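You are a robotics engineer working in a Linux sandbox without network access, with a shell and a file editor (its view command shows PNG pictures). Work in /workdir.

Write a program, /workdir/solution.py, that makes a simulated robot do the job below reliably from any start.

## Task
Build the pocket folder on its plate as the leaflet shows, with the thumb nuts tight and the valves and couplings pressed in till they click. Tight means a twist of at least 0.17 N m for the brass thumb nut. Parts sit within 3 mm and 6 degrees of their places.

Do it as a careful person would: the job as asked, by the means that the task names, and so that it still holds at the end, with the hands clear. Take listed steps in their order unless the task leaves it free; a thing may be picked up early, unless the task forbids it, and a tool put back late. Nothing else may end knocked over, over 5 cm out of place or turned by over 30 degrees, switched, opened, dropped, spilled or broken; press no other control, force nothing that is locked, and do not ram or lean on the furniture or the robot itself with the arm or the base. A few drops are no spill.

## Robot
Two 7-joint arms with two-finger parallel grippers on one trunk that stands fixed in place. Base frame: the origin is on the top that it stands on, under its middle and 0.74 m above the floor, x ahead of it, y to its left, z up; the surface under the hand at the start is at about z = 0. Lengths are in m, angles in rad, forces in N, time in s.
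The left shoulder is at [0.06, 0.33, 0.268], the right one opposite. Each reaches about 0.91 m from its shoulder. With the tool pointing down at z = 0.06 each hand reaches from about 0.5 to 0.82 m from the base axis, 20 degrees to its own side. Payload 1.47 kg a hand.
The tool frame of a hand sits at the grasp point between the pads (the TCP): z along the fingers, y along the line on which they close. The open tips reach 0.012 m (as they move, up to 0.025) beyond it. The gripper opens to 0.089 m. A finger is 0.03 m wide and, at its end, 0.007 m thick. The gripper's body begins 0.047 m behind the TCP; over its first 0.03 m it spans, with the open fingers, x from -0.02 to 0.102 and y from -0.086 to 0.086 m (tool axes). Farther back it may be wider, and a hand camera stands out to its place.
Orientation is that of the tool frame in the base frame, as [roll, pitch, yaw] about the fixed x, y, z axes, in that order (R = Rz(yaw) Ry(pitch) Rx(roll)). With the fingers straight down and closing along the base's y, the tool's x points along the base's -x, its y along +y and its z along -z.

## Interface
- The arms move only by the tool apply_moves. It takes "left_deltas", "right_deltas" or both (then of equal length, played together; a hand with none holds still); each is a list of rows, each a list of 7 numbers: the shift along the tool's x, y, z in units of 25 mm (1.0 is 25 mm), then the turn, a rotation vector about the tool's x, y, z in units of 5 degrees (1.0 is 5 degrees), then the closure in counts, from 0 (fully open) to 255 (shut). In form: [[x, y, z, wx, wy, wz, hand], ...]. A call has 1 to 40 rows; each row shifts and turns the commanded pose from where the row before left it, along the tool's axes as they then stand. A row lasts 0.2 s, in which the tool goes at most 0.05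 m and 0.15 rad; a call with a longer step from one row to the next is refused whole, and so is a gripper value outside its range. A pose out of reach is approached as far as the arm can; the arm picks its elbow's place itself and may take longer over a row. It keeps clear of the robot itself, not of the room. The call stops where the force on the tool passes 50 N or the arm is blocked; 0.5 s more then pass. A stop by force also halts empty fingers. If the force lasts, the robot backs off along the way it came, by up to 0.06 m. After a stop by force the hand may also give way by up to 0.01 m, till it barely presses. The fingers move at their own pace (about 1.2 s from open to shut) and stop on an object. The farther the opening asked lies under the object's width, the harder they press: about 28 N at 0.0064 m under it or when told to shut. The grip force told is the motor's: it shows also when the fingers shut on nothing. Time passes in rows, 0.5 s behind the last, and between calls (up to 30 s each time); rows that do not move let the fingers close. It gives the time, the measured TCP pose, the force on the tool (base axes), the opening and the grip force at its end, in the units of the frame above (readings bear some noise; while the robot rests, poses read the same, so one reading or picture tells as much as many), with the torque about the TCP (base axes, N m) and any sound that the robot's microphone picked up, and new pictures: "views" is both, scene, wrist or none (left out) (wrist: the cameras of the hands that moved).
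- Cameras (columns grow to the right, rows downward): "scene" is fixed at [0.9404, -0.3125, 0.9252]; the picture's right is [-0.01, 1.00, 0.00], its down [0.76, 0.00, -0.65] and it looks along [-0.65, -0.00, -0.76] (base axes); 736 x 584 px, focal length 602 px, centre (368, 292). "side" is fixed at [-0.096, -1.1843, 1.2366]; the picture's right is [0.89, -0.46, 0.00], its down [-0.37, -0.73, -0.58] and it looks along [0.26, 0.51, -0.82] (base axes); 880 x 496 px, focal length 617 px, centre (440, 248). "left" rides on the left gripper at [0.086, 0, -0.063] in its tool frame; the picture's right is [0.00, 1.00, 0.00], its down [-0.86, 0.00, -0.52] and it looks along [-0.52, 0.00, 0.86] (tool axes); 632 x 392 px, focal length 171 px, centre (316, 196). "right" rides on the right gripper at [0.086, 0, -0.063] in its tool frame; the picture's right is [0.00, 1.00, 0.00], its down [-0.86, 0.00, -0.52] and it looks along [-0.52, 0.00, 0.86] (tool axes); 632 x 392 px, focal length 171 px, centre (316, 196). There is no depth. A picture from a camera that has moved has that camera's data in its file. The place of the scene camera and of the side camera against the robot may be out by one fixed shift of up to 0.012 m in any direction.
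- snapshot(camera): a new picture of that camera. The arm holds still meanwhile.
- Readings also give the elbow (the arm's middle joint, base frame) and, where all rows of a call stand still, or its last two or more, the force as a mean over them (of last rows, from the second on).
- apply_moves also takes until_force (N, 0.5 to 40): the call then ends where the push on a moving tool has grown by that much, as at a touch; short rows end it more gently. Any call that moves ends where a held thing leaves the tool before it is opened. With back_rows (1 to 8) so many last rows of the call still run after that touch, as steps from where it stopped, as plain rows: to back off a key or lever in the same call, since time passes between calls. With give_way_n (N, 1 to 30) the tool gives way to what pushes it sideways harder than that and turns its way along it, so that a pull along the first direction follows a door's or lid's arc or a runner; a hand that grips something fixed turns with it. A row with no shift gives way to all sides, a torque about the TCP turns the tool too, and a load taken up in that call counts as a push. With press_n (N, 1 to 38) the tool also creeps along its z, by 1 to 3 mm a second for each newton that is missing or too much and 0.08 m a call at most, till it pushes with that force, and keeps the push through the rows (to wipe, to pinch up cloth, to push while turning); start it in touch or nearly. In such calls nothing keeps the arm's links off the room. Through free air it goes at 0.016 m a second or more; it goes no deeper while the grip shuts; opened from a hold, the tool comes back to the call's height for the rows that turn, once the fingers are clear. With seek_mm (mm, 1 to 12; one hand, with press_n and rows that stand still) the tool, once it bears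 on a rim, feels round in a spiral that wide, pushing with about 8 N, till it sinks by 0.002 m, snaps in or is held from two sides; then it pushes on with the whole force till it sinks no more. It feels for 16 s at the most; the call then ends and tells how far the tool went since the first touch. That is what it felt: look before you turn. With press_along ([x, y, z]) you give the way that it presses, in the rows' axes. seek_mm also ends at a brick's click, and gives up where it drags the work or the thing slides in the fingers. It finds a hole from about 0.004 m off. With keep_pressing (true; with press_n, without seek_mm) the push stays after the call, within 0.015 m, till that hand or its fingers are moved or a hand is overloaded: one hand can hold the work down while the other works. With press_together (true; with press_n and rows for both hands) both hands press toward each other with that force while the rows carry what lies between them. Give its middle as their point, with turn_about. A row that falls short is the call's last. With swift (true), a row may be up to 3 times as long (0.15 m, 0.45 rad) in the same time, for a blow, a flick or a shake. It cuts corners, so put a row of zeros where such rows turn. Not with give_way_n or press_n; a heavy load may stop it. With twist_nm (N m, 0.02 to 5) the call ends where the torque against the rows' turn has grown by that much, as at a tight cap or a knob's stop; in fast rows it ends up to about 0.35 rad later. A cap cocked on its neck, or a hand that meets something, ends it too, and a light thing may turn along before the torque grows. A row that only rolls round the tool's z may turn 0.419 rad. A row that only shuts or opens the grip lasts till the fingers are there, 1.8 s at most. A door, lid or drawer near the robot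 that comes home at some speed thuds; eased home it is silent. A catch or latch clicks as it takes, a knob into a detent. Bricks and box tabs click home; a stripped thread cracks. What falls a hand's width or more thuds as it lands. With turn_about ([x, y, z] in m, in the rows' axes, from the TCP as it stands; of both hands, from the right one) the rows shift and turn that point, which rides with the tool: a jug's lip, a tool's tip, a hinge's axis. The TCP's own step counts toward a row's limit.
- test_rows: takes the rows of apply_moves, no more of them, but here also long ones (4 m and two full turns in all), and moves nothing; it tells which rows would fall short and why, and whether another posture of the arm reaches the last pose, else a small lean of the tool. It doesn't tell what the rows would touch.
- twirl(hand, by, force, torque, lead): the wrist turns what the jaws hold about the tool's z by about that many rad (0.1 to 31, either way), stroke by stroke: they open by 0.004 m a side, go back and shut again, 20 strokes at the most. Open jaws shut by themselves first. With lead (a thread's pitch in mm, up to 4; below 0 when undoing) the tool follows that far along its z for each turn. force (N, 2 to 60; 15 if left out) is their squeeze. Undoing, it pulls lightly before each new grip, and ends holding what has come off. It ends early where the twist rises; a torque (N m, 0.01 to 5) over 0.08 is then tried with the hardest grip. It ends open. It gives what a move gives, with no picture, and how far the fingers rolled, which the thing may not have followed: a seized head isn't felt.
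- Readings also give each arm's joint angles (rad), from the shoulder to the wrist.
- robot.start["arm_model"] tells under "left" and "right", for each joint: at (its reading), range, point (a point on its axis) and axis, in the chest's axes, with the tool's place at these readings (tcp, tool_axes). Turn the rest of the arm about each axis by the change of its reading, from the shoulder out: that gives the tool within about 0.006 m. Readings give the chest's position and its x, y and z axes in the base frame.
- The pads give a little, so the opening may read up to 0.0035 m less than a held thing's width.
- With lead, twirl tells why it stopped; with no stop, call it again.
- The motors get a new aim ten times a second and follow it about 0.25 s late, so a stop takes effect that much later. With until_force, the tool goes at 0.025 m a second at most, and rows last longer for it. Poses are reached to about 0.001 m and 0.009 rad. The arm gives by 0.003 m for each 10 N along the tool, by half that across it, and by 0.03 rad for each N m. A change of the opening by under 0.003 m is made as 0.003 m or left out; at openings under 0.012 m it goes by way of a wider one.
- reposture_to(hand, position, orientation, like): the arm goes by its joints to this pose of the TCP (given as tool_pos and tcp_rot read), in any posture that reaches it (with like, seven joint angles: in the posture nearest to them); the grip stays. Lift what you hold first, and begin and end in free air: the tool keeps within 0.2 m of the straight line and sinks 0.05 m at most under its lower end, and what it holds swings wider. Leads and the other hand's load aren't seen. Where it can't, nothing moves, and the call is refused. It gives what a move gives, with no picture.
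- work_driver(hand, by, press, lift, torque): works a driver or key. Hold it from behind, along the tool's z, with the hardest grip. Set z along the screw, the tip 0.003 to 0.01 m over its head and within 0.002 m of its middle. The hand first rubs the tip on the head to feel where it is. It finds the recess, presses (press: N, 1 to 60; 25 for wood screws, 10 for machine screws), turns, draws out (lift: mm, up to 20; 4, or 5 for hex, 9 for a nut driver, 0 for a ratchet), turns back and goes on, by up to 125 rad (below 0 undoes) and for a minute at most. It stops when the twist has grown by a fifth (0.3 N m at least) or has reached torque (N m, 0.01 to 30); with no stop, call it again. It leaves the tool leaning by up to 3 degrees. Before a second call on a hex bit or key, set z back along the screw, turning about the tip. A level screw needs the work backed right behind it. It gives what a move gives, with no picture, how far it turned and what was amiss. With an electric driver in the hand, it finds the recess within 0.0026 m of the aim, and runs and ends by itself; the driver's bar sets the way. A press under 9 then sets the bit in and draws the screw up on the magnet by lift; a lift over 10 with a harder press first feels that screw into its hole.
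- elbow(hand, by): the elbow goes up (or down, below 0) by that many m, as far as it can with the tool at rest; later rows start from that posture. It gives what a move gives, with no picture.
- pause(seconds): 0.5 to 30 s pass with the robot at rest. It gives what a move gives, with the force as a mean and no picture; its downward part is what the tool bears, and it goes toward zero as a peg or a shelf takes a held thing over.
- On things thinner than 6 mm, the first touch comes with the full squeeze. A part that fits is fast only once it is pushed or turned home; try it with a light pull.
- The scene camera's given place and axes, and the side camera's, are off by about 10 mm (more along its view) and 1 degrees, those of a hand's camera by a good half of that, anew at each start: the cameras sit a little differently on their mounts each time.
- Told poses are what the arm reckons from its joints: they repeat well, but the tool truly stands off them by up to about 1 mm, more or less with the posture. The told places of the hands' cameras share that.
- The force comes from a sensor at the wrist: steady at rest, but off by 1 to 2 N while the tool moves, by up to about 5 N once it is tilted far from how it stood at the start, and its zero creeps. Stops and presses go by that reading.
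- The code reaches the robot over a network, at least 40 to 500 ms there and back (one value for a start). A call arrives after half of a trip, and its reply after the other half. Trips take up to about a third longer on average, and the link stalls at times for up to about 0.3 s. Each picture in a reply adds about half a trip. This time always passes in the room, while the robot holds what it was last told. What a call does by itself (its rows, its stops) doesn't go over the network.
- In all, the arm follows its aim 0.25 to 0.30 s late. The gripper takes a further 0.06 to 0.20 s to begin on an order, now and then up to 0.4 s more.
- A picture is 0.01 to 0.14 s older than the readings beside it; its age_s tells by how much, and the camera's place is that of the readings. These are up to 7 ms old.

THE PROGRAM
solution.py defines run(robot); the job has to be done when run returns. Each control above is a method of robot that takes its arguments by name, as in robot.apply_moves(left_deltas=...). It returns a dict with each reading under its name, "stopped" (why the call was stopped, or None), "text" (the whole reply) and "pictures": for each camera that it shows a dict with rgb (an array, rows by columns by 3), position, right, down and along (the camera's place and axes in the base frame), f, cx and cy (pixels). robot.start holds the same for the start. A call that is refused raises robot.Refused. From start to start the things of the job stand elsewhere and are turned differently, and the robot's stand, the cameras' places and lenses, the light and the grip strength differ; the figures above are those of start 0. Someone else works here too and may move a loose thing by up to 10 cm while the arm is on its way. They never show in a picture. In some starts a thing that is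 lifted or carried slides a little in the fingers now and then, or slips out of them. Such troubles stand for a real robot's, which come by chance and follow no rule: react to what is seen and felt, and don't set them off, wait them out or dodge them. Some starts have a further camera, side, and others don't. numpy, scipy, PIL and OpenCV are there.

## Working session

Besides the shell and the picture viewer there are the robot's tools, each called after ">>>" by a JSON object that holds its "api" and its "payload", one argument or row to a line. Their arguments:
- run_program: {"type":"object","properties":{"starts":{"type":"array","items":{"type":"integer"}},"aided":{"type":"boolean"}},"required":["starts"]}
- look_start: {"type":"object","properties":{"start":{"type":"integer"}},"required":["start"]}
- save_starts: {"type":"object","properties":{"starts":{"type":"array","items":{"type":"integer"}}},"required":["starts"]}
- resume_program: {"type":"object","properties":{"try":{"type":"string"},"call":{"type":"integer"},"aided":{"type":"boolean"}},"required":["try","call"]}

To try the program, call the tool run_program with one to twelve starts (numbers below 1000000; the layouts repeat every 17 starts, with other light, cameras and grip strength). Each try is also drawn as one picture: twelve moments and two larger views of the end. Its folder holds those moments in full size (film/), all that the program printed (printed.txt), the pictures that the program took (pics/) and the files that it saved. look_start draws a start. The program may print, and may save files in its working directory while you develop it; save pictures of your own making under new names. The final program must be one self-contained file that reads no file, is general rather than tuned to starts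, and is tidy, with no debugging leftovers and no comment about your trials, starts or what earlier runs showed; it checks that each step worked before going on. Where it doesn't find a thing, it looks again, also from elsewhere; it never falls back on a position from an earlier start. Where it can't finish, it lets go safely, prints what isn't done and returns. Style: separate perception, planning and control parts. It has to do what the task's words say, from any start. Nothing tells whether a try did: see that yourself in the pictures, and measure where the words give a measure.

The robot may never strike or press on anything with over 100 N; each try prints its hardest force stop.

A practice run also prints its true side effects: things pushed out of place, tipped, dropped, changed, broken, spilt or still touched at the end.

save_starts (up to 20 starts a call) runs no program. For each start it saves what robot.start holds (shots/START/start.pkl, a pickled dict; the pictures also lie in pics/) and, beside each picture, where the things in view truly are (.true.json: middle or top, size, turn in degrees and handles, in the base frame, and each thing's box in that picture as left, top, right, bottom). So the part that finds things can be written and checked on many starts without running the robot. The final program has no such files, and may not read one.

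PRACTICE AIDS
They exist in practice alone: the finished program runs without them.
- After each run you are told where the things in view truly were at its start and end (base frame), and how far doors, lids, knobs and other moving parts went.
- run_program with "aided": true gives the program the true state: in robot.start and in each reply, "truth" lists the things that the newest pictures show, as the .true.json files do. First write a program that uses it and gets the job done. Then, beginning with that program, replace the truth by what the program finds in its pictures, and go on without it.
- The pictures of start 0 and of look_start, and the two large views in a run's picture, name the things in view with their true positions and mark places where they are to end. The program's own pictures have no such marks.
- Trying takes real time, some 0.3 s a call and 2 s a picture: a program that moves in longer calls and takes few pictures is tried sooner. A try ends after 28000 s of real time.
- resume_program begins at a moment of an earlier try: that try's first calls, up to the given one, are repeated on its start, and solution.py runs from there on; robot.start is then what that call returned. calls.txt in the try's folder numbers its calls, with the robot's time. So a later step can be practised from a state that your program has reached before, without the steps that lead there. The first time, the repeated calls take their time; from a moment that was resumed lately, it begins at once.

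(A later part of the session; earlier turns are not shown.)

```bash
cd /workdir && cat src/e2_rig.py src/f_fitter.py src/g_job.py
```

```text
class Rig:
    """Both arms among the things: travels, looks, and keeps the scene up to date."""

    ALL_YAWS = np.arange(0, 360, 30) * DEG
    LOOKING_TILTS, CLOSE_TILTS = np.array([31, 10, 50]) * DEG, np.array([-10, 0]) * DEG

    def __init__(self, robot):
        self.robot, readings = robot, dict(robot.start)
        self.hands = {side: Hand(robot, side, readings) for side in SIDES}
        self.scene = Scene([hand.arm.shoulder for hand in self.hands.values()])
        self.planner = Planner(self.scene, {side: hand.arm for side, hand in self.hands.items()},
                               self.postures)
        self.active, self.last_spot = "left", np.array([0.3, 0, 0])

    @property
    def postures(self):
        return {side: hand.joints for side, hand in self.hands.items()}

    def travel(self, hand, goals):
        """Goes by the joints to the first of the postures to which a way is found."""
        space = self.planner.space(hand.side, hand.opening, self.scene.obstacles(),
                                   hand.held and hand.held.boxes, self.postures[OTHER[hand.side]])
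        self._back_away(hand, space)
        for patience, (index, goal) in itertools.product((40, 1500), enumerate(goals[:4])):
            for variant in range(2 if patience < 100 else 3):
                path = PathPlanner(space, hand.joints, goal).plan(patience, variant)
                if path and self._follow(hand, path):
                    return index
        self.planner.failures += [(hand.side, goal) for goal in goals[:4]]
        raise Setback(f"the {hand.side} arm found no way")

    def _back_away(self, hand, space):
        """Draws a hand back from the other arm where it is too close to it for travelling."""
        for _ in range(3):
            room = space.arm_room(hand.joints)[0]
            goal = shift(0.03 * self.planner.away_from_other(hand.side, hand.aim)) @ hand.aim
            if room < 0 and room < space.arm_room(hand.joints, shy=0)[0] \
                    and space.tool_room(goal)[0] > PathPlanner.TOOL_MARGIN:
                hand.move(goal)

    def _follow(self, hand, path, splits=3):
        """Goes through the postures, by halves where a step is refused; tells whether it got there."""
        for joints in path:
            try:
                if hand.go_by_joints(joints)["stopped"]:
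                    raise Setback(f"the {hand.side} arm was stopped on its way")
            except self.robot.Refused:
                if not (splits and self._follow(hand, [(hand.joints + joints) / 2, joints], splits - 1)):
                    return False
            if np.abs(hand.joints - joints).max() > 0.3:
                return False
        return True

    def lift(self, hand, height=TRAVEL_HEIGHT):
        """Rises straight up till the gripper and its load are so high over the table."""
        boxes = Boxes.joined([gripper(hand.opening).boxes] + ([hand.held.boxes] if hand.held else []))
        missing = height - boxes.at(hand.pose).floors().min()
        if missing > 5 * MM:
            hand.move(raised(hand.aim, missing))

    def arrive(self, hand, stations):
        """Brings a hand to the hover of the first station to which a way is found."""
        station = stations[self.travel(hand, [station.joints for station in stations])]
        try:
            hand.reach(shift(station.approach.back) @ station.approach.pose)
        except Setback:
            self.planner.failures.append((hand.side, station.joints))
            raise
        return station

    def park(self, hand):
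        parked = self.planner.parked[hand.side]
        if np.abs(hand.joints - parked).max() > 0.3:
            self.travel(hand, [parked])

    def use(self, side):
        """Gives a hand, with the other one out of its way."""
        self.park(self.hands[OTHER[side]])
        self.active = side
        return self.hands[side]

    def view(self, hand):
        other = self.hands[OTHER[hand.side]]
        own = arm_balls(hand.arm, hand.joints)[np.flatnonzero(BALL_LINK < 5)]
        balls = np.vstack([MAST_BALLS, own, arm_balls(other.arm, other.joints)])
        return View(hand.picture(), hand.pose, hand.opening, balls, hand.correction)

    def look(self, side, spot, distance, yaws=ALL_YAWS, tilts=LOOKING_TILTS, overhead=False):
        """A view of a spot from about that far, or None where the arm can't get there."""
        hand = self.hands[side]
        goals = self.planner.lookouts(side, hand.opening, hand.mount, np.asarray(spot, float),
                                      distance, hand.joints, yaws, tilts, overhead)
        try:
            if goals:
                self.travel(self.use(side), goals)
                hand.move(hand.aim)
                return self.view(hand)
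        except Setback as setback:
            print(f"no view: {setback}")
        return None

    def look_at(self, spot, distance, **options):
        """A view of a spot with whichever hand can take it, or None."""
        side = self.planner.nearer_side(spot + 0.05 * SIDES[self.active] * Y)
        for side, farther in itertools.product((side, OTHER[side]), (1, 1.25)):
            view = self.look(side, spot, distance * farther, **options)
            if view:
                return view
        return None

    def inspect(self, thing):
        """Looks at a thing from as close by as the fingers allow."""
        view = self.look_at(thing.middle, 0.115, tilts=self.CLOSE_TILTS, overhead=True) \
            or self.look_at(thing.middle, 0.19)
        if view:
            self.scene.observe(view)
        thing.inspected = True

    def find_fixtures(self):
        """Finds the plate and the leaflet from high up, and calibrates both cameras on the plate."""
        for hand in self.hands.values():
            self.lift(hand, 0.36)
        self.planner.parked = self.postures
        plate, view = self._locate_plate()
        self.scene.plate = Body(PLATE, plate)
        self.planner.choose_parking()
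        side = self.planner.nearer_side(place_of(plate))
        leaflet = self._locate_leaflet(side, plate, view)
        self.scene.leaflet = Body(LEAFLET, leaflet @ shift((-0.02, 0, 0)))
        views = self._calibrate(side, plate_is_known=False)
        leaflet = self.scene.plate.pose @ inverse(plate) @ leaflet
        self.scene.leaflet.pose = refine_leaflet(views, leaflet)
        views += self._calibrate(OTHER[side], plate_is_known=True)
        for view in views:
            self.scene.observe(view)

    def _locate_plate(self):
        ahead = np.array([0, -30, 30, -60, 60]) * DEG
        for x, y in ((0.38, 0.15), (0.38, -0.15), (0.33, 0.42), (0.33, -0.42), (0.5, 0), (0.25, 0)):
            view = self.look("left" if y >= 0 else "right", (x, y, 0), 0.48, ahead)
            evidence, plate = find_plate(view) if view else (0, None)
            if evidence > 0.6:
                return plate, view
        raise Setback("the plate was not found")

    def _locate_leaflet(self, side, plate, view):
        ahead = heading(plate[:3, 0]) + np.array([0, -30, 30, -60, 60]) * DEG
        for x, y in ((0.08, 0), (0.08, 0.1), (0.08, -0.1), (0, 0)):
            evidence, leaflet = find_leaflet([view], plate) if view else (0, None)
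            if evidence > 0.7 and Outline(view, LEAFLET, leaflet).share > 0.6:
                return leaflet
            view = self.look(side, carry(plate, (x, y, 0)), 0.48, ahead)
        raise Setback("the leaflet was not found")

    def _calibrate(self, side, plate_is_known):
        hand, plate, views = self.hands[side], self.scene.plate, []
        first = heading(hand.pose[:3, 0])
        for k, (distance, tilt) in enumerate(((0.27, 31), (0.2, 5), (0.25, 31), (0.19, 15), (0.24, 40),
                                              (0.3, 20), (0.22, 20), (0.26, 5))):
            yaws = first + (72 * k + 36 * (k > 4) + np.array([0, -20, 20])) * DEG
            view = self.look(side, plate.middle, distance, yaws, np.array([tilt, 20]) * DEG)
            views += [view] if view else []
            if len(views) >= 4 and k >= 4:
                hand.correction, pose = calibrate(views, plate.pose, plate_is_known)
                if np.mean([Outline(view, PLATE, pose).evidence() for view in views]) > 0.6:
                    plate.pose = plate.pose if plate_is_known else pose
                    return views
        raise Setback(f"the {side} camera could not be calibrated on the plate")

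    def search(self, kinds, centre, radius=0.63, height=0.24, enough=np.inf):
        """Looks over the unseen table round a centre till enough things of each kind are found."""
        scene, inspected = self.scene, []
        for _ in range(45):
            lacking = [kind for kind in kinds if len(scene.sure(kind)) < min(scene.wanted(kind), enough)]
            if not lacking:
                return True
            doubtful = [thing for kind in lacking for thing in scene.at_hand(kind)
                        if thing not in scene.sure(kind) + inspected]
            complete = all(len(scene.at_hand(kind)) >= min(scene.wanted(kind), enough)
                           for kind in lacking)
            spot = None if doubtful and complete \
                else scene.next_spot(centre, radius, SIDES[self.active])
            if spot is not None:
                view = self.look_at(spot, height)
                if view:
                    scene.observe(view)
            elif doubtful:
                here = place_of(self.hands[self.active].pose)
                inspected.append(min(doubtful, key=lambda thing: length(thing.middle - here)))
                self.inspect(inspected[-1])
            else:
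                break
        return False


class Fitter:
    """Takes parts up and brings them home; checks each step, and starts over where it fails."""

    TRIES = 9
    SEATED = 2.2 * MM
    THREAD, PITCH, TIGHT = 6 * MM, 1 * MM, 0.25
    DETENT = 4.7 * MM

    def __init__(self, rig):
        self.rig, self.scene, self.planner = rig, rig.scene, rig.planner

    def fit(self, kind, base, offset):
        """Brings a part of a kind to its seat on a base, and gives it as it sits there."""
        for _ in range(self.TRIES):
            try:
                goals = spins(kind, base.pose @ offset)
                transfer = self._plan(kind, goals)
                hand = self._take(transfer)
                if transfer.goals is goals:
                    return self._install(hand, base, goals)
                self._lay_down(hand, transfer.goals)
            except Setback as setback:
                print(f"{kind.name}: {setback}")
                self.recover(setback)
        raise Setback(f"the {kind.name} could not be fitted")

    def _plan(self, kind, goals):
        self.rig.search([kind], self.rig.last_spot, enough=len(self.scene.at_hand(kind)))
        for height in (None, 0.24, 0.19):
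            if height:
                self.scene.forget_seen()
                self.rig.search([kind], self.rig.last_spot, height=height,
                                enough=len(self.scene.sure(kind)) + 1)
            things, postures = self.scene.sure(kind), self.rig.postures
            transfer = self.planner.transfer(things, goals, postures) \
                or self.planner.relay(things, goals, postures)
            if transfer:
                return transfer
        raise Hopeless(f"no {kind.name} was found that can be taken")

    def _take(self, transfer):
        """Picks a thing up after a last look at it, and gives the hand that holds it."""
        thing, grip, station = transfer.thing, transfer.grip, transfer.station
        hand = self.rig.use(station.side)
        hand.set_opening(station.approach.opening)
        self.rig.last_spot = thing.middle
        self.rig.arrive(hand, [station])
        if not self.scene.confirm(self.rig.view(hand), thing):
            raise Setback("it doesn't lie where it was seen")
        approach = approach_to_take(thing, grip, self.scene.obstacles(but=thing))
        if not approach or distance_between(approach.pose, station.approach.pose) > 0.015:
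            raise Setback("it lies otherwise than it seemed")
        hover = shift(approach.back) @ approach.pose
        hand.set_opening(approach.opening)
        hand.reach(hover)
        try:
            hand.reach(approach.pose, until_force=hand.TOUCH + 2)
            hand.grasp(thing.kind, grip, approach.pose)
        except Setback:
            self.planner.failures.append((hand.side, station.joints))
            hand.set_opening(approach.opening)
            hand.move(hover)
            raise
        self.scene.loose.remove(thing)
        hand.reach(hover)
        self.rig.lift(hand)
        return hand

    def _bring(self, hand, goals, leeways=(0,)):
        """Carries the held thing to a hover over one of the goals, and gives that goal."""
        for leeway in leeways:
            stations = self.planner.placings(hand.side, hand.held, hand.held_width,
                                             [raised(goal, leeway) for goal in goals], hand.joints)
            if stations:
                return raised(self.rig.arrive(hand, stations).approach.pose @ hand.held.pose, -leeway)
        raise Setback("it can't be brought to its place as it is held")

    def _line_up(self, hand, goal, base=None):
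        """Measures the held thing and its base anew, and holds it just over its goal."""
        view, held = self.rig.view(hand), hand.held
        evidence, pose = measure_in_hand(view, held)
        if evidence > 0.7 * held.kind.chance:
            held.pose = pose
        if base in self.scene.fitted:
            others = self.scene.bodies(but=base) + [Body(held.shape, hand.load_pose)]
            pose = measure_seated(view, base, others)
            goal, base.pose = pose @ inverse(base.pose) @ goal, pose
        grip = Grip(0, inverse(held.pose), hand.held_width)
        started = raised(goal, self.DETENT if held.kind in PLUGS else 0)
        if base and not approaches_to_leave(held.kind, grip, [started], self.scene.obstacles(), -MM):
            raise Setback("it has slid too far in the fingers")
        hand.reach(hand.pose_for(raised(goal, held.kind.entry + 5 * MM if base else 0.015)))
        return goal

    @staticmethod
    def _lower(hand, goal):
        """Lowers the held thing till it touches, and tells how high over its goal it stands."""
        hand.touch(raised(hand.aim, goal[2, 3] - (hand.aim @ hand.held.pose)[2, 3] - 2.5 * MM))
        return hand.load_pose[2, 3] - goal[2, 3]

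    def _leave(self, hand):
        hand.let_go(hand.held_width + RELEASE)
        hand.move(raised(hand.aim, HOVER))

    def _lay_down(self, hand, goals):
        goal = self._line_up(hand, self._bring(hand, goals, (0, 6 * MM, 12 * MM)))
        self._lower(hand, goal)
        thing = Thing(hand.held.kind, goal, support=3 * Scene.SURE)
        self.scene.loose.append(thing)
        self._leave(hand)
        self.scene.confirm(self.rig.view(hand), thing)
        self.rig.lift(hand)

    def _install(self, hand, base, goals):
        kind = hand.held.kind
        goal = self._bring(hand, goals)
        self.rig.last_spot = place_of(goal)
        for attempt in range(4):
            goal = self._line_up(hand, goal, base)
            if self._insert(hand, goal, (3 + attempt) * MM):
                break
            hand.move(hand.pose_for(raised(goal, hand.load_pose[2, 3] - goal[2, 3] + 3 * MM)))
            hand.reach(hand.pose_for(raised(goal, kind.entry + 0.02)))
        else:
            raise Setback("it doesn't go into its place")
        self._leave(hand)
        thing = Thing(kind, goal)
        if kind in PLUGS:
            self._press_home(thing)
        else:
            self._verify(hand, Thing(kind, raised(goal, self.THREAD)) if kind is NUT else thing)
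        self.scene.fitted.append(thing)
        return thing

    def _insert(self, hand, goal, radius):
        """Brings the held thing down onto its pins or into its hole; tells whether it went there."""
        kind = hand.held.kind
        home = self.SEATED + (self.THREAD if kind is NUT else self.DETENT if kind in PLUGS else 0)
        height = self._lower(hand, goal)
        if kind in PLUGS and height < kind.entry + 3 * MM:
            hand.bear_down()
            height = self._lower(hand, goal)
        for _ in range(2):
            if home < height < kind.entry + 3 * MM:
                hand.bear_down(seek_mm=radius / MM)
                height = self._lower(hand, goal)
        return height < home

    def _press_home(self, plug):
        """Presses a plug that stands in its hole with the shut fingertips till it clicks."""
        self.rig.lift(self.rig.hands[self.rig.active])
        top = plug.shape.corners[:, 2].max()
        stations = self.planner.overheads(plug, top, 0, self.rig.postures)
        if not stations:
            raise Hopeless(f"no hand can press the {plug.kind.name} in")
        hand = self.rig.use(stations[0].side)
        hand.set_opening(0)
        home = self.rig.arrive(hand, [each for each in stations if each.side == hand.side]).approach.pose
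        hand.reach(raised(home, plug.kind.entry + 4 * MM))
        hand.touch(raised(home, -3 * MM))
        clicked = hand.push_till_click(home[2, 3] - 2.5 * MM)
        height = hand.pose[2, 3] - home[2, 3]
        hand.move(raised(home, HOVER))
        if not clicked and abs(height) > 1.2 * MM:
            raise Setback(f"it stands {height / MM:.1f} mm off its seat and has not clicked")

    def _verify(self, hand, thing):
        """Makes sure with a picture, or with a second one from above, that a thing sits in place."""
        rivals = [raised(thing.pose, height) for height in (5 * MM, thing.kind.entry)]
        rivals.append(thing.pose @ turn(Z, np.pi))
        view = self.rig.view(hand)
        self.rig.lift(hand)
        if not stands_at(view, thing, self.scene.bodies(), rivals):
            view = self.rig.look_at(thing.middle, 0.16)
            if view and not stands_at(view, thing, self.scene.bodies(), rivals):
                raise Setback("it doesn't show in its place")

    def tighten(self, nut):
        """Screws down a nut that sits on its stud."""
        top = self.THREAD
        for _ in range(4):
            try:
                options = self.planner.turnings(nut, self.rig.postures)
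                if not options:
                    raise Hopeless("no hand can turn the nut")
                station, roll = options[0]
                hand = self.rig.use(station.side)
                hand.set_opening(station.approach.opening)
                self.rig.arrive(hand, [station])
                top = self._turn_till_tight(hand, station.approach, roll, top)
                hand.move(raised(hand.aim, HOVER))
                return self._verify(hand, nut)
            except Setback as setback:
                print(f"thumb nut: {setback}")
                self.planner.failures += [(station.side, station.joints)] * 2
                self.recover(setback)
        raise Hopeless("a thumb nut could not be tightened")

    def _turn_till_tight(self, hand, approach, roll, top):
        """Turns stroke by stroke, following the thread down, till the twist has risen twice."""
        def pose(angle, height):
            return raised(approach.pose, height) @ turn(Z, angle)

        hand.reach(pose(0, top), until_force=hand.TOUCH + 2)
        stops, fall = 0, self.PITCH * roll / np.pi
        for _ in range(int(2 * self.THREAD / fall)):
            hand.roll(pose(-roll, top))
            if distance_between(hand.pose, pose(-roll, top)) > 1.5 * MM:
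                hand.reach(pose(-roll, top))
            hand.squeeze(NUT_WIDTH)
            top = max(top - fall, 0)
            stops = 0 if hand.roll(pose(roll, top), twist_nm=self.TIGHT) else stops + 1
            hand.set_opening(approach.opening)
            if stops == 2:
                return top
        raise Setback("it doesn't come up tight")

    def recover(self, setback=None):
        """Lays down what is held, lifts the hands clear, and looks round where it went wrong."""
        for hand in self.rig.hands.values():
            try:
                self.rig.lift(hand)
                if hand.held:
                    self._put_away(hand)
            except Setback as further:
                setback = further
        if setback:
            view = self.rig.look_at(self.rig.last_spot * (1, 1, 0), 0.2)
            if view:
                self.scene.observe(view)

    def _put_away(self, hand):
        for poses in self.planner.resting_poses(hand.held.kind):
            try:
                return self._lay_down(hand, poses)
            except Slip:
                raise
            except Setback:
                self.rig.lift(hand)
        raise Hopeless(f"the {hand.held.kind.name} can't be laid down")


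# =============================================================================
# The job
# =============================================================================

def steps(fitter):
    """The leaflet's steps in their order, as (name, action)."""
    plate, fitted = fitter.scene.plate, {}

    def fit(kind, offset, base=None):
        def action():
            fitted.setdefault(kind, []).append(
                fitter.fit(kind, fitted[base[0]][base[1]] if base else plate, offset))
        return kind.name, action

    yield fit(TEMPLATE, TEMPLATE_SEAT)
    for kind, i in ((LONG_BAR, 0), (LONG_BAR, 3), (SHORT_BAR, 1), (SHORT_BAR, 2)):
        yield fit(kind, BAR_SEATS[i])
    for seat in CYLINDER_SEATS:
        yield fit(CYLINDER, seat)
    for i, seat in enumerate(CYLINDER_SEATS):
        yield fit(NUT, seat @ NUT_SEAT)
        yield "tighten", lambda: fitter.tighten(fitted[NUT][-1])
    for i in range(4):
        yield fit(VALVE, VALVE_SEAT, (CYLINDER, i))
    yield fit(MANIFOLD, MANIFOLD_SEAT)
    yield fit(RED_COUPLING, RED_SEAT, (MANIFOLD, 0))
    yield fit(GREEN_COUPLING, GREEN_SEAT, (MANIFOLD, 0))


def run(robot):
    rig = Rig(robot)
    fitter = Fitter(rig)
    try:
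        rig.find_fixtures()
        rig.search(KINDS, rig.scene.plate.middle)
        for name, action in steps(fitter):
            action()
    except (Setback, Hopeless) as trouble:
        print(f"gave up: {trouble}")
    fitter.recover()
    for hand in rig.hands.values():
        rig.park(hand)
```

```bash
cd /workdir && cat dev/hooks.py dev/lib.py dev/rl.py dev/spies.py dev/lg.sh dev/data.py dev/ed.py dev/p3.py
```

```text
# development only: logs calls and views
exec(open('/workdir/dev/lib.py').read())
import traceback,inspect,shutil
LOG=dict(views=[],marks=[]); CALLS=[int(os.environ.get('CALL0',0))]; T0=time.time(); OUT=open('log.txt','w',buffering=1)
shutil.copytree('/workdir/src','src_used',dirs_exist_ok=True)
_print=print
def note(*a): _print(*a,file=OUT)
def print(*a,**k): _print('[%d]'%CALLS[0],*a,**k); note('PRINT',*a)
def who():
    f=sys._getframe(2); names=[]
    while f and len(names)<3:
        n=f.f_code.co_name
        if f.f_code.co_filename.startswith('/workdir/src') and not n.startswith(('_play','_note','<','move','_follow','go_by','picture','view','action')): names.append(n)
        f=f.f_back
    return '<'.join(names)
class Proxy:
    def __init__(s,r): s._r=r; s.start=r.start; s.Refused=r.Refused
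    def __getattr__(s,n):
        f=getattr(s._r,n)
        def g(**k):
            CALLS[0]+=1
            try: o=f(**k)
            except s.Refused as e: note(CALLS[0],'REFUSED',n,who(),str(e)[:30],np.round(k.get('position',0),3),np.round(k.get('like',0),2)); LOG.setdefault('refused',[]).append((k,RIGS[-1].postures,RIGS[-1].hands[k.get('hand','left')].opening)); raise
            side=k.get('hand') or k.get('camera') or ('left' if 'left_deltas' in k else 'right')
            if 'truth' in o and o['truth']: LOG['truth']=o['truth']
            if n=='test_rows': return o
            if n=='snapshot': note(CALLS[0],'snap',side,who(),'view',len(LOG['views'])); return o
            extra=[l for l in o['text'].split('\n') if not l.startswith(('left_','right_','chest','clock','stops so far','hardest press')) and 'joints allow' not in l]
            note('%d %.0fs %s %s %s'%(CALLS[0],o['clock'],side[0],n[:5],who()),np.round(np.array(o[side+'_tool_pos'])*1000,1),'F',o[side+'_contact_force'],'T',o[side+'_torque'],'w',o[side+'_grip_width'],*[e[:200] for e in extra],*(['q',o[side+'_joint angles']] if n[:5]=='repos' or 'roll' in who() else []))
            LOG['clock']=o['clock']
            return o
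        return g
_view=Rig.view; _init=View.__init__
def init(s,picture,tool,opening,balls,correction):
    _init(s,picture,tool,opening,balls,correction); p=dict(picture); p['rgb']=cv2.imencode('.png',picture['rgb'])[1]; s.raw=dict(call=CALLS[0],picture=p,tool=tool,opening=opening,balls=balls)
View.__init__=init
def view(s,hand):
    v=_view(s,hand); v.raw.update(side=hand.side,tag=who(),held=hand.held and (hand.held.kind.name,hand.held.pose.copy()),state=state(s),truth=LOG.get('truth'),joints=s.postures); LOG['views'].append(v.raw); return v
Rig.view=view
def state(rig):
    sc=rig.scene; return dict(plate=sc.plate and sc.plate.pose,leaflet=sc.leaflet and sc.leaflet.pose,loose=[(t.kind.name,t.pose,t.evidence,t.pixel,t.support) for t in sc.loose],fitted=[(t.kind.name,t.pose) for t in sc.fitted],corr={k:h.correction for k,h in rig.hands.items()},ground=np.array(sc.ground))
RIGS=[]; _rinit=Rig.__init__
def rinit(s,robot): _rinit(s,robot); RIGS.append(s)
Rig.__init__=rinit
def spy(owner,name,show):
    f=owner[name] if isinstance(owner,dict) else inspect.getattr_static(owner,name); static=isinstance(f,staticmethod); f=f.__func__ if static else f
    def g(*a,**k):
        t=time.process_time(); r=f(*a,**k)
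        try: note('   #',name,show(r,*a),*(['cpu %.1f'%(time.process_time()-t)] if time.process_time()-t>1 else []))
        except Exception as e: note('   # spy',name,repr(e))
        return r
    if isinstance(owner,dict): owner[name]=g
    else: setattr(owner,name,staticmethod(g) if static else g)
def six(a,b): return np.round(untwist(inverse(a)@b)/[MM,MM,MM,DEG,DEG,DEG],1)
def tdesc(p): return 'None' if not p else '%s %s c%.1f tilt%.0f op%.0f at %s'%(p.thing.kind.name,p.station.side,p.cost,np.degrees(np.arcsin(p.station.approach.pose[2,0])),(p.station.approach.opening-p.grip.width)/MM,np.round(p.thing.middle,3))
exec(open('/workdir/dev/spies.py').read())
def dump(robot):
    sys.stdout.flush()
    LOG['start']={k:v for k,v in robot.start.items() if k!='pictures'}; LOG['end']=state(RIGS[-1]); LOG['mount']={k:h.mount for k,h in RIGS[-1].hands.items()}
    pickle.dump(LOG,open('log.pkl','wb')); print('fitted %d, clock %.0f cpu %.0f real %.0f views %d'%(len(LOG['end']['fitted']),LOG.get('clock',0),time.process_time(),time.time()-T0,len(LOG['views'])))
def logged(job):
    def run(robot):
        try: job(Proxy(robot))
        except Exception: print(traceback.format_exc()[-400:])
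        finally: dump(robot)
    return run
def devjob(order):
    def job(robot):
        rig=Rig(robot); f=Fitter(rig); rig.find_fixtures(); rig.search(KINDS,rig.scene.plate.middle); done={}
        for name,kind,base,seat in order:
            try:
                if base is None or base in done:
                    done[name]=f.fit(kind,done[base] if base else rig.scene.plate,seat)
                    if kind is NUT: f.tighten(done[name])
            except (Setback,Hopeless) as e: print('SKIP',name,e); f.recover()
        for h in rig.hands.values(): rig.park(h)
    return logged(job)
ORDER=[('t',TEMPLATE,None,TEMPLATE_SEAT)]+[('b%d'%i,k,None,BAR_SEATS[i]) for k,i in ((LONG_BAR,0),(LONG_BAR,3),(SHORT_BAR,1),(SHORT_BAR,2))]+[('c%d'%i,CYLINDER,None,s) for i,s in enumerate(CYLINDER_SEATS)]+[('n%d'%i,NUT,None,s@NUT_SEAT) for i,s in enumerate(CYLINDER_SEATS)]+[('v%d'%i,VALVE,'c%d'%i,VALVE_SEAT) for i in range(4)]+[('m',MANIFOLD,None,MANIFOLD_SEAT),('r',RED_COUPLING,'m',RED_SEAT),('g',GREEN_COUPLING,'m',GREEN_SEAT)]
def only(*names): return devjob([o for o in ORDER if o[0] in names])
import glob,pickle,sys,time,json,os
for _f in sorted(glob.glob('/workdir/src/*.py')): exec(compile(open(_f).read(),_f,'exec'))
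from PIL import Image
np.set_printoptions(precision=4,suppress=True,linewidth=200)
def save(a,p): Image.fromarray(np.clip(a,0,255).astype(np.uint8)).save(p)
def tile(ims,n):
    ims=list(ims)
    while len(ims)%n: ims.append(ims[0]*0)
    return np.vstack([np.hstack(ims[i:i+n]) for i in range(0,len(ims),n)])
# loads run logs
exec(open('/workdir/dev/data.py').read())
KN={k.name:k for k in KINDS}
def rundir(n,s=None): return sorted(glob.glob('/workdir/runs/%03d_start%s'%(n,'*' if s is None else s)))[0]
def runlog(d):
    L=pickle.load(open(d+'/log.pkl','rb')); V=[]
    for r in L['views']:
        if r['picture']['rgb'].ndim<3: r['picture']['rgb']=cv2.imdecode(r['picture']['rgb'],1)
        v=View(r['picture'],r['tool'],r['opening'],r['balls'],L['end']['corr'][r['side']]); v.__dict__.update(side=r['side'],tag=r['tag'],call=r['call'],held=r['held'],state=r['state'],truth=r.get('truth'),joints=r.get('joints')); V.append(v)
    return L,V
def scene_of(L,st):
    arms={s:Linkage(s,L['start']) for s in SIDES}; sc=Scene([a.shoulder for a in arms.values()])
    sc.plate=Body(PLATE,st['plate']); sc.leaflet=Body(LEAFLET,st['leaflet'])
    sc.loose=[Thing(KN[n],*r) for n,*r in st['loose']]; sc.fitted=[Thing(KN[n],T) for n,T in st['fitted']]; sc.ground=list(st['ground'])
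    for t in sc.loose: t.inspected=True
    return sc,arms
G=globals()
spy(Fitter,'_plan',lambda r,s,kind,goals: ('RELAY ' if r.goals is not goals else '')+tdesc(r))
spy(Fitter,'_lower',lambda r,hand,goal:'height %.1f off %s'%(r/MM,six(goal,hand.load_pose)))
spy(Planner,'turnings',lambda r,*a:[(s.side,round(s.cost,1),round(x,1)) for s,x in r[:3]])
spy(Scene,'confirm',lambda r,s,view,thing:'%s ev %.2f sup %.0f %s'%(r,Outline(view,thing.shape,thing.pose).evidence(),thing.support,np.round(thing.middle,4)))
spy(G,'measure_in_hand',lambda r,view,held:'ev %.2f (was %.2f) moved %s'%(r[0],Outline(view,held.shape,view.tool@held.pose).evidence(),np.round(untwist(r[1]@inverse(held.pose))/[MM,MM,MM,DEG,DEG,DEG],1)))
spy(G,'measure_seated',lambda r,view,body,others:'ev %.2f %s'%(Outline(view,body.shape,r,others).evidence(),six(body.pose,r)))
spy(G,'stands_at',lambda r,view,thing,*a:'%s %s'%(thing.kind.name,r))
spy(Rig,'search',lambda r,s,*a:'%s lacks %s'%(r,[(k.name,s.scene.wanted(k)-len(s.scene.sure(k))) for k in KINDS if len(s.scene.sure(k))<s.scene.wanted(k)]))
spy(Hand,'push_till_click',lambda r,s,low:'%s height %.1f'%(r,(s.pose[2,3]-low)/MM-2.5))
spy(Rig,'inspect',lambda r,s,t:'%s %s sup %.0f px %.2f ev %.2f %s'%(t.kind.name,np.round(t.middle,3),t.support,t.pixel/MM,t.evidence,'' if t in s.scene.loose else 'GONE'))
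#!/bin/bash
# lg.sh run start fromcall tocall
awk -v a=$3 -v b=$4 '$1 ~ /^[0-9]+$/ {c=$1} c>=a && c<=b' runs/$(printf %03d $1)_start$2/log.txt | sed -e 's/<fit<job//; s/<job<run//; s/ T \[[^]]*\]//; s/; the commanded pose is now the measured one//; s/apply //; s/, /,/g' | cut -c1-${W:-170}
exec(open('/workdir/dev/lib.py').read())
def load(k):
    L=pickle.load(open(f'/workdir/data/{k}.pkl','rb')); arms={s:Linkage(s,L['start']) for s in ('left','right')}
    views=[]
    for s in L['shots']:
        c=s['cam']
        if c=='scene': continue
        rd=s['rd']; tool=frame(Rotation.from_euler('xyz',rd[c+'_tcp_rot']).as_matrix(),rd[c+'_tool_pos'])
        balls=[MAST_BALLS]
        for side,a in arms.items():
            b=arm_balls(a,np.array(rd[side+'_joint angles'])*a.signs)
            balls.append(b if side!=c else b[:len(BALL_LINK)][BALL_LINK<5])
        v=View(s['pic'],tool,rd[c+'_grip_width'],np.vstack(balls),np.eye(4)); v.side=c; v.tag=s['tag']; views.append(v)
    return L,views
def draw(v,items,scale=1,col=(255,0,255)):
    im=cv2.resize(v.colours.astype(np.uint8),None,fx=scale,fy=scale,interpolation=cv2.INTER_CUBIC)
    for shape,T in items:
        for x,y in Outline(v,shape,T).pixels*scale-.5: cv2.circle(im,(int(x*16),int(y*16)),12,col,-1,cv2.LINE_AA,4)
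    return im
def zoom(v,items,C,size,n=400,col=(255,0,255)):
    C=np.array(C); a=unit(C-v.eye); up=Z if abs(a[2])<0.97 else v.pose[:3,1]; r=unit(np.cross(a,up)); d=np.cross(a,r)
    g=(np.arange(n)+.5)/n*size-size/2; im=np.clip(v.sample(v.project(C+g[None,:,None]*r+g[:,None,None]*d)[0],method=cv2.INTER_CUBIC),0,255).astype(np.uint8).copy()
    D=length(C-v.eye)
    for shape,T in items:
        P=carry(T,Outline(v,shape,T).local)-v.eye
        for x,y in np.c_[P@r,P@d]/(P@a)[:,None]*D/size*n+n/2-.5:
            if 0<=x<n and 0<=y<n: cv2.circle(im,(int(x*16),int(y*16)),12,col,-1,cv2.LINE_AA,4)
    return im
def loadcal(k):
    L,views=load(k); CAL=pickle.load(open('/workdir/data/cal.pkl','rb'))
    near='right' if CAL[k,'left'][1][1,3]<0 else 'left'
    for v in views: v.correct(CAL[k,v.side][0])
    return L,views,CAL[k,near][1],near
def sub(path, old, new, count=1):
    path='/workdir/src/'+path if '/' not in path else path
    s=open(path).read(); assert old in s, (path, old); open(path,'w').write(s.replace(old,new,count))
def between(path, start, end, new):
    path='/workdir/src/'+path if '/' not in path else path
    s=open(path).read(); a=s.index(start); b=len(s) if end is None else s.index(end,a+1); open(path,'w').write(s[:a]+new+s[b:])
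# offline planning over surveyed worlds
exec(open('/workdir/dev/rl.py').read())
def tdesc(p): return 'None' if not p else '%s c%.1f tilt%.0f op%.0f at %s'%(p.station.side,p.cost,np.degrees(np.arcsin(p.station.approach.pose[2,0])),(p.station.approach.opening-p.grip.width)/MM,np.round(p.thing.middle,3))
ORDER_=[(TEMPLATE,None,TEMPLATE_SEAT)]+[(k,None,s) for k,s in zip((LONG_BAR,SHORT_BAR,SHORT_BAR,LONG_BAR),BAR_SEATS)]+[(CYLINDER,None,s) for s in CYLINDER_SEATS]+[(NUT,5+i,NUT_SEAT) for i in range(4)]+[(VALVE,5+i,VALVE_SEAT) for i in range(4)]+[(MANIFOLD,None,MANIFOLD_SEAT),(RED_COUPLING,17,RED_SEAT),(GREEN_COUPLING,17,GREEN_SEAT)]
def world(d):
    L=pickle.load(open(d+'/log.pkl','rb')); sts=[v['state'] for v in L['views'] if '_take' in v['tag']]; sc,arms=scene_of(L,sts[0] if sts else L['end'])
    pl=Planner(sc,arms,{s:np.array([0,0,0,1.5,0,1.5,0.]) for s in SIDES}); pl.choose_parking(); return sc,pl
if __name__=='__main__':
  for d in sys.argv[1:]:
    sc,pl=world(d); post=dict(pl.parked); T0=time.time(); k=d[-2:]; rel=0
    for kind,base,seat in ORDER_:
        S=(sc.plate if base is None else sc.fitted[base]).pose@seat; goals=spins(kind,S); t=time.time(); txt=''; p=None
        things=sc.sure(kind)
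        if not things: txt='missing'
        else:
            p=pl.transfer(things,goals,post)
            if not p:
                p=pl.relay(things,goals,post)
                if p:
                    rel+=1; txt='RELAY '+tdesc(p)+' -> '; st=pl.placings(p.station.side,Thing(kind,inverse(p.grip.tool)),p.grip.width,p.goals,p.station.joints)[0]
                    p.thing.pose=st.approach.pose@inverse(p.grip.tool); p=pl.transfer(things,goals,post)
            if p: txt+=tdesc(p); sc.loose.remove(p.thing); post=dict(pl.parked); post[p.station.side]=p.station.joints
            else: txt+='NO PLAN '+str([np.round(t_.middle,3) for t_ in things]); sc.loose.remove(things[0])
        sc.fitted.append(Thing(kind,S))
        if kind is NUT:
            o=pl.turnings(sc.fitted[-1],post)
            if not o or o[0][1]<0.7: txt+=' NO GOOD TURN '+str([(s.side,round(s.cost,1),r) for s,r in o[:2]])
        if os.environ.get('V') or 'NO' in txt or (p and p.cost>8) or time.time()-t>20: print(k,kind.name,txt,'%.1fs'%(time.time()-t),flush=True)
    print(k,'relays',rel,'total %.0f'%(time.time()-T0),flush=True)
```

```bash
cd /workdir && grep -n "push_till_click\|PRINT" runs/025_start4{3,4,5,6,7,8}/log.txt | grep "#\|PRINT" | cut -c1-170 | head -90
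```

```text
runs/025_start43/log.txt:276:   # push_till_click False height 4.2
runs/025_start43/log.txt:278:PRINT valve: it stands 4.2 mm off its seat and has not clicked
runs/025_start43/log.txt:439:PRINT valve: it has slid too far in the fingers
runs/025_start43/log.txt:478:PRINT no view: the left arm found no way
runs/025_start43/log.txt:508:PRINT valve: the valve slipped out of the fingers
runs/025_start43/log.txt:673:   # push_till_click False height -3.1
runs/025_start43/log.txt:675:PRINT valve: it stands -3.1 mm off its seat and has not clicked
runs/025_start43/log.txt:789:PRINT valve: the fingers shut to 7.9 mm, not 14.0 mm
runs/025_start43/log.txt:794:PRINT SKIP v0 the valve could not be fitted
runs/025_start43/log.txt:916:   # push_till_click False height 4.3
runs/025_start43/log.txt:918:PRINT red coupling: it stands 4.3 mm off its seat and has not clicked
runs/025_start43/log.txt:1096:PRINT SKIP r no red coupling was found that can be taken
runs/025_start43/log.txt:1179:   # push_till_click False height 4.5
runs/025_start43/log.txt:1181:PRINT green coupling: it stands 4.5 mm off its seat and has not clicked
runs/025_start43/log.txt:1360:PRINT no view: the left arm found no way
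runs/025_start43/log.txt:1413:PRINT SKIP g no green coupling was found that can be taken
runs/025_start43/log.txt:1416:PRINT fitted 3, clock 2363 cpu 456 real 2642 views 202
runs/025_start44/log.txt:167:PRINT valve: the right hand fell short of its goal
runs/025_start44/log.txt:185:PRINT valve: the right hand fell short of its goal
runs/025_start44/log.txt:206:PRINT valve: the right hand fell short of its goal
runs/025_start44/log.txt:230:PRINT valve: the right hand fell short of its goal
runs/025_start44/log.txt:248:PRINT valve: the right hand fell short of its goal
runs/025_start44/log.txt:269:PRINT valve: the right arm found no way
runs/025_start44/log.txt:314:PRINT valve: the right arm found no way
runs/025_start44/log.txt:342:PRINT valve: the right arm found no way
runs/025_start44/log.txt:362:PRINT valve: the right arm found no way
runs/025_start44/log.txt:372:PRINT SKIP v0 the valve could not be fitted
runs/025_start44/log.txt:478:   # push_till_click True height 0.9
runs/025_start44/log.txt:570:   # push_till_click False height 8.6
runs/025_start44/log.txt:572:PRINT green coupling: it stands 8.6 mm off its seat and has not clicked
runs/025_start44/log.txt:752:PRINT SKIP g no green coupling was found that can be taken
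runs/025_start44/log.txt:756:PRINT fitted 4, clock 1472 cpu 247 real 1533 views 94
runs/025_start45/log.txt:100:PRINT long bar: it doesn't lie where it was seen
runs/025_start45/log.txt:213:   # push_till_click False height 3.9
runs/025_start45/log.txt:215:PRINT valve: it stands 3.9 mm off its seat and has not clicked
runs/025_start45/log.txt:298:PRINT valve: the right hand fell short of its goal
runs/025_start45/log.txt:432:PRINT valve: the valve slipped out of the fingers
runs/025_start45/log.txt:488:PRINT valve: it doesn't go into its place
runs/025_start45/log.txt:537:PRINT valve: the valve slipped out of the fingers
runs/025_start45/log.txt:570:PRINT SKIP v0 the valve could not be fitted
runs/025_start45/log.txt:683:   # push_till_click False height 3.7
runs/025_start45/log.txt:685:PRINT red coupling: it stands 3.7 mm off its seat and has not clicked
runs/025_start45/log.txt:708:PRINT no view: the right arm was stopped on its way
runs/025_start45/log.txt:777:PRINT no view: the left arm was stopped on its way
runs/025_start45/log.txt:870:PRINT SKIP r no red coupling was found that can be taken
runs/025_start45/log.txt:950:   # push_till_click False height 5.5
runs/025_start45/log.txt:952:PRINT green coupling: it stands 5.5 mm off its seat and has not clicked
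runs/025_start45/log.txt:1118:PRINT SKIP g no green coupling was found that can be taken
runs/025_start45/log.txt:1120:PRINT fitted 3, clock 2104 cpu 315 real 2342 views 169
runs/025_start46/log.txt:192:   # push_till_click False height 5.0
runs/025_start46/log.txt:194:PRINT valve: it stands 5.0 mm off its seat and has not clicked
runs/025_start46/log.txt:313:PRINT valve: it has slid too far in the fingers
runs/025_start46/log.txt:315:PRINT SKIP v0 the valve can't be laid down
runs/025_start46/log.txt:316:PRINT n occurred:
runs/025_start46/log.txt:328:PRINT fitted 2, clock 542 cpu 55 real 686 views 37
runs/025_start47/log.txt:216:   # push_till_click False height 5.3
runs/025_start47/log.txt:218:PRINT valve: it stands 5.3 mm off its seat and has not clicked
runs/025_start47/log.txt:281:PRINT valve: the valve slipped out of the fingers
runs/025_start47/log.txt:361:PRINT valve: it has slid too far in the fingers
runs/025_start47/log.txt:410:PRINT valve: the valve slipped out of the fingers
runs/025_start47/log.txt:449:PRINT valve: it doesn't lie where it was seen
runs/025_start47/log.txt:471:PRINT valve: it doesn't lie where it was seen
runs/025_start47/log.txt:494:PRINT valve: it doesn't lie where it was seen
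runs/025_start47/log.txt:513:PRINT valve: it doesn't lie where it was seen
runs/025_start47/log.txt:519:PRINT SKIP v0 the valve could not be fitted
runs/025_start47/log.txt:669:   # push_till_click False height 4.2
runs/025_start47/log.txt:671:PRINT red coupling: it stands 4.2 mm off its seat and has not clicked
runs/025_start47/log.txt:838:PRINT SKIP r no red coupling was found that can be taken
runs/025_start47/log.txt:931:   # push_till_click False height 9.0
runs/025_start47/log.txt:933:PRINT green coupling: it stands 9.0 mm off its seat and has not clicked
runs/025_start47/log.txt:1086:PRINT no view: the left arm found no way
runs/025_start47/log.txt:1139:PRINT SKIP g no green coupling was found that can be taken
runs/025_start47/log.txt:1144:PRINT fitted 3, clock 1962 cpu 312 real 2110 views 163
runs/025_start48/log.txt:205:PRINT valve: it doesn't lie where it was seen
runs/025_start48/log.txt:255:PRINT valve: it lies otherwise than it seemed
runs/025_start48/log.txt:315:PRINT valve: the left arm found no way
runs/025_start48/log.txt:416:   # push_till_click False height 4.6
runs/025_start48/log.txt:418:PRINT valve: it stands 4.6 mm off its seat and has not clicked
runs/025_start48/log.txt:429:PRINT valve: it lies otherwise than it seemed
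runs/025_start48/log.txt:458:PRINT SKIP v0 the valve could not be fitted
runs/025_start48/log.txt:575:   # push_till_click False height -18.0
runs/025_start48/log.txt:577:PRINT red coupling: it stands -18.0 mm off its seat and has not clicked
runs/025_start48/log.txt:745:PRINT SKIP r no red coupling was found that can be taken
runs/025_start48/log.txt:787:PRINT green coupling: the right arm found no way
runs/025_start48/log.txt:855:   # push_till_click False height 4.1
runs/025_start48/log.txt:857:PRINT green coupling: it stands 4.1 mm off its seat and has not clicked
runs/025_start48/log.txt:1015:PRINT SKIP g no green coupling was found that can be taken
runs/025_start48/log.txt:1021:PRINT fitted 3, clock 2053 cpu 334 real 2124 views 155
```

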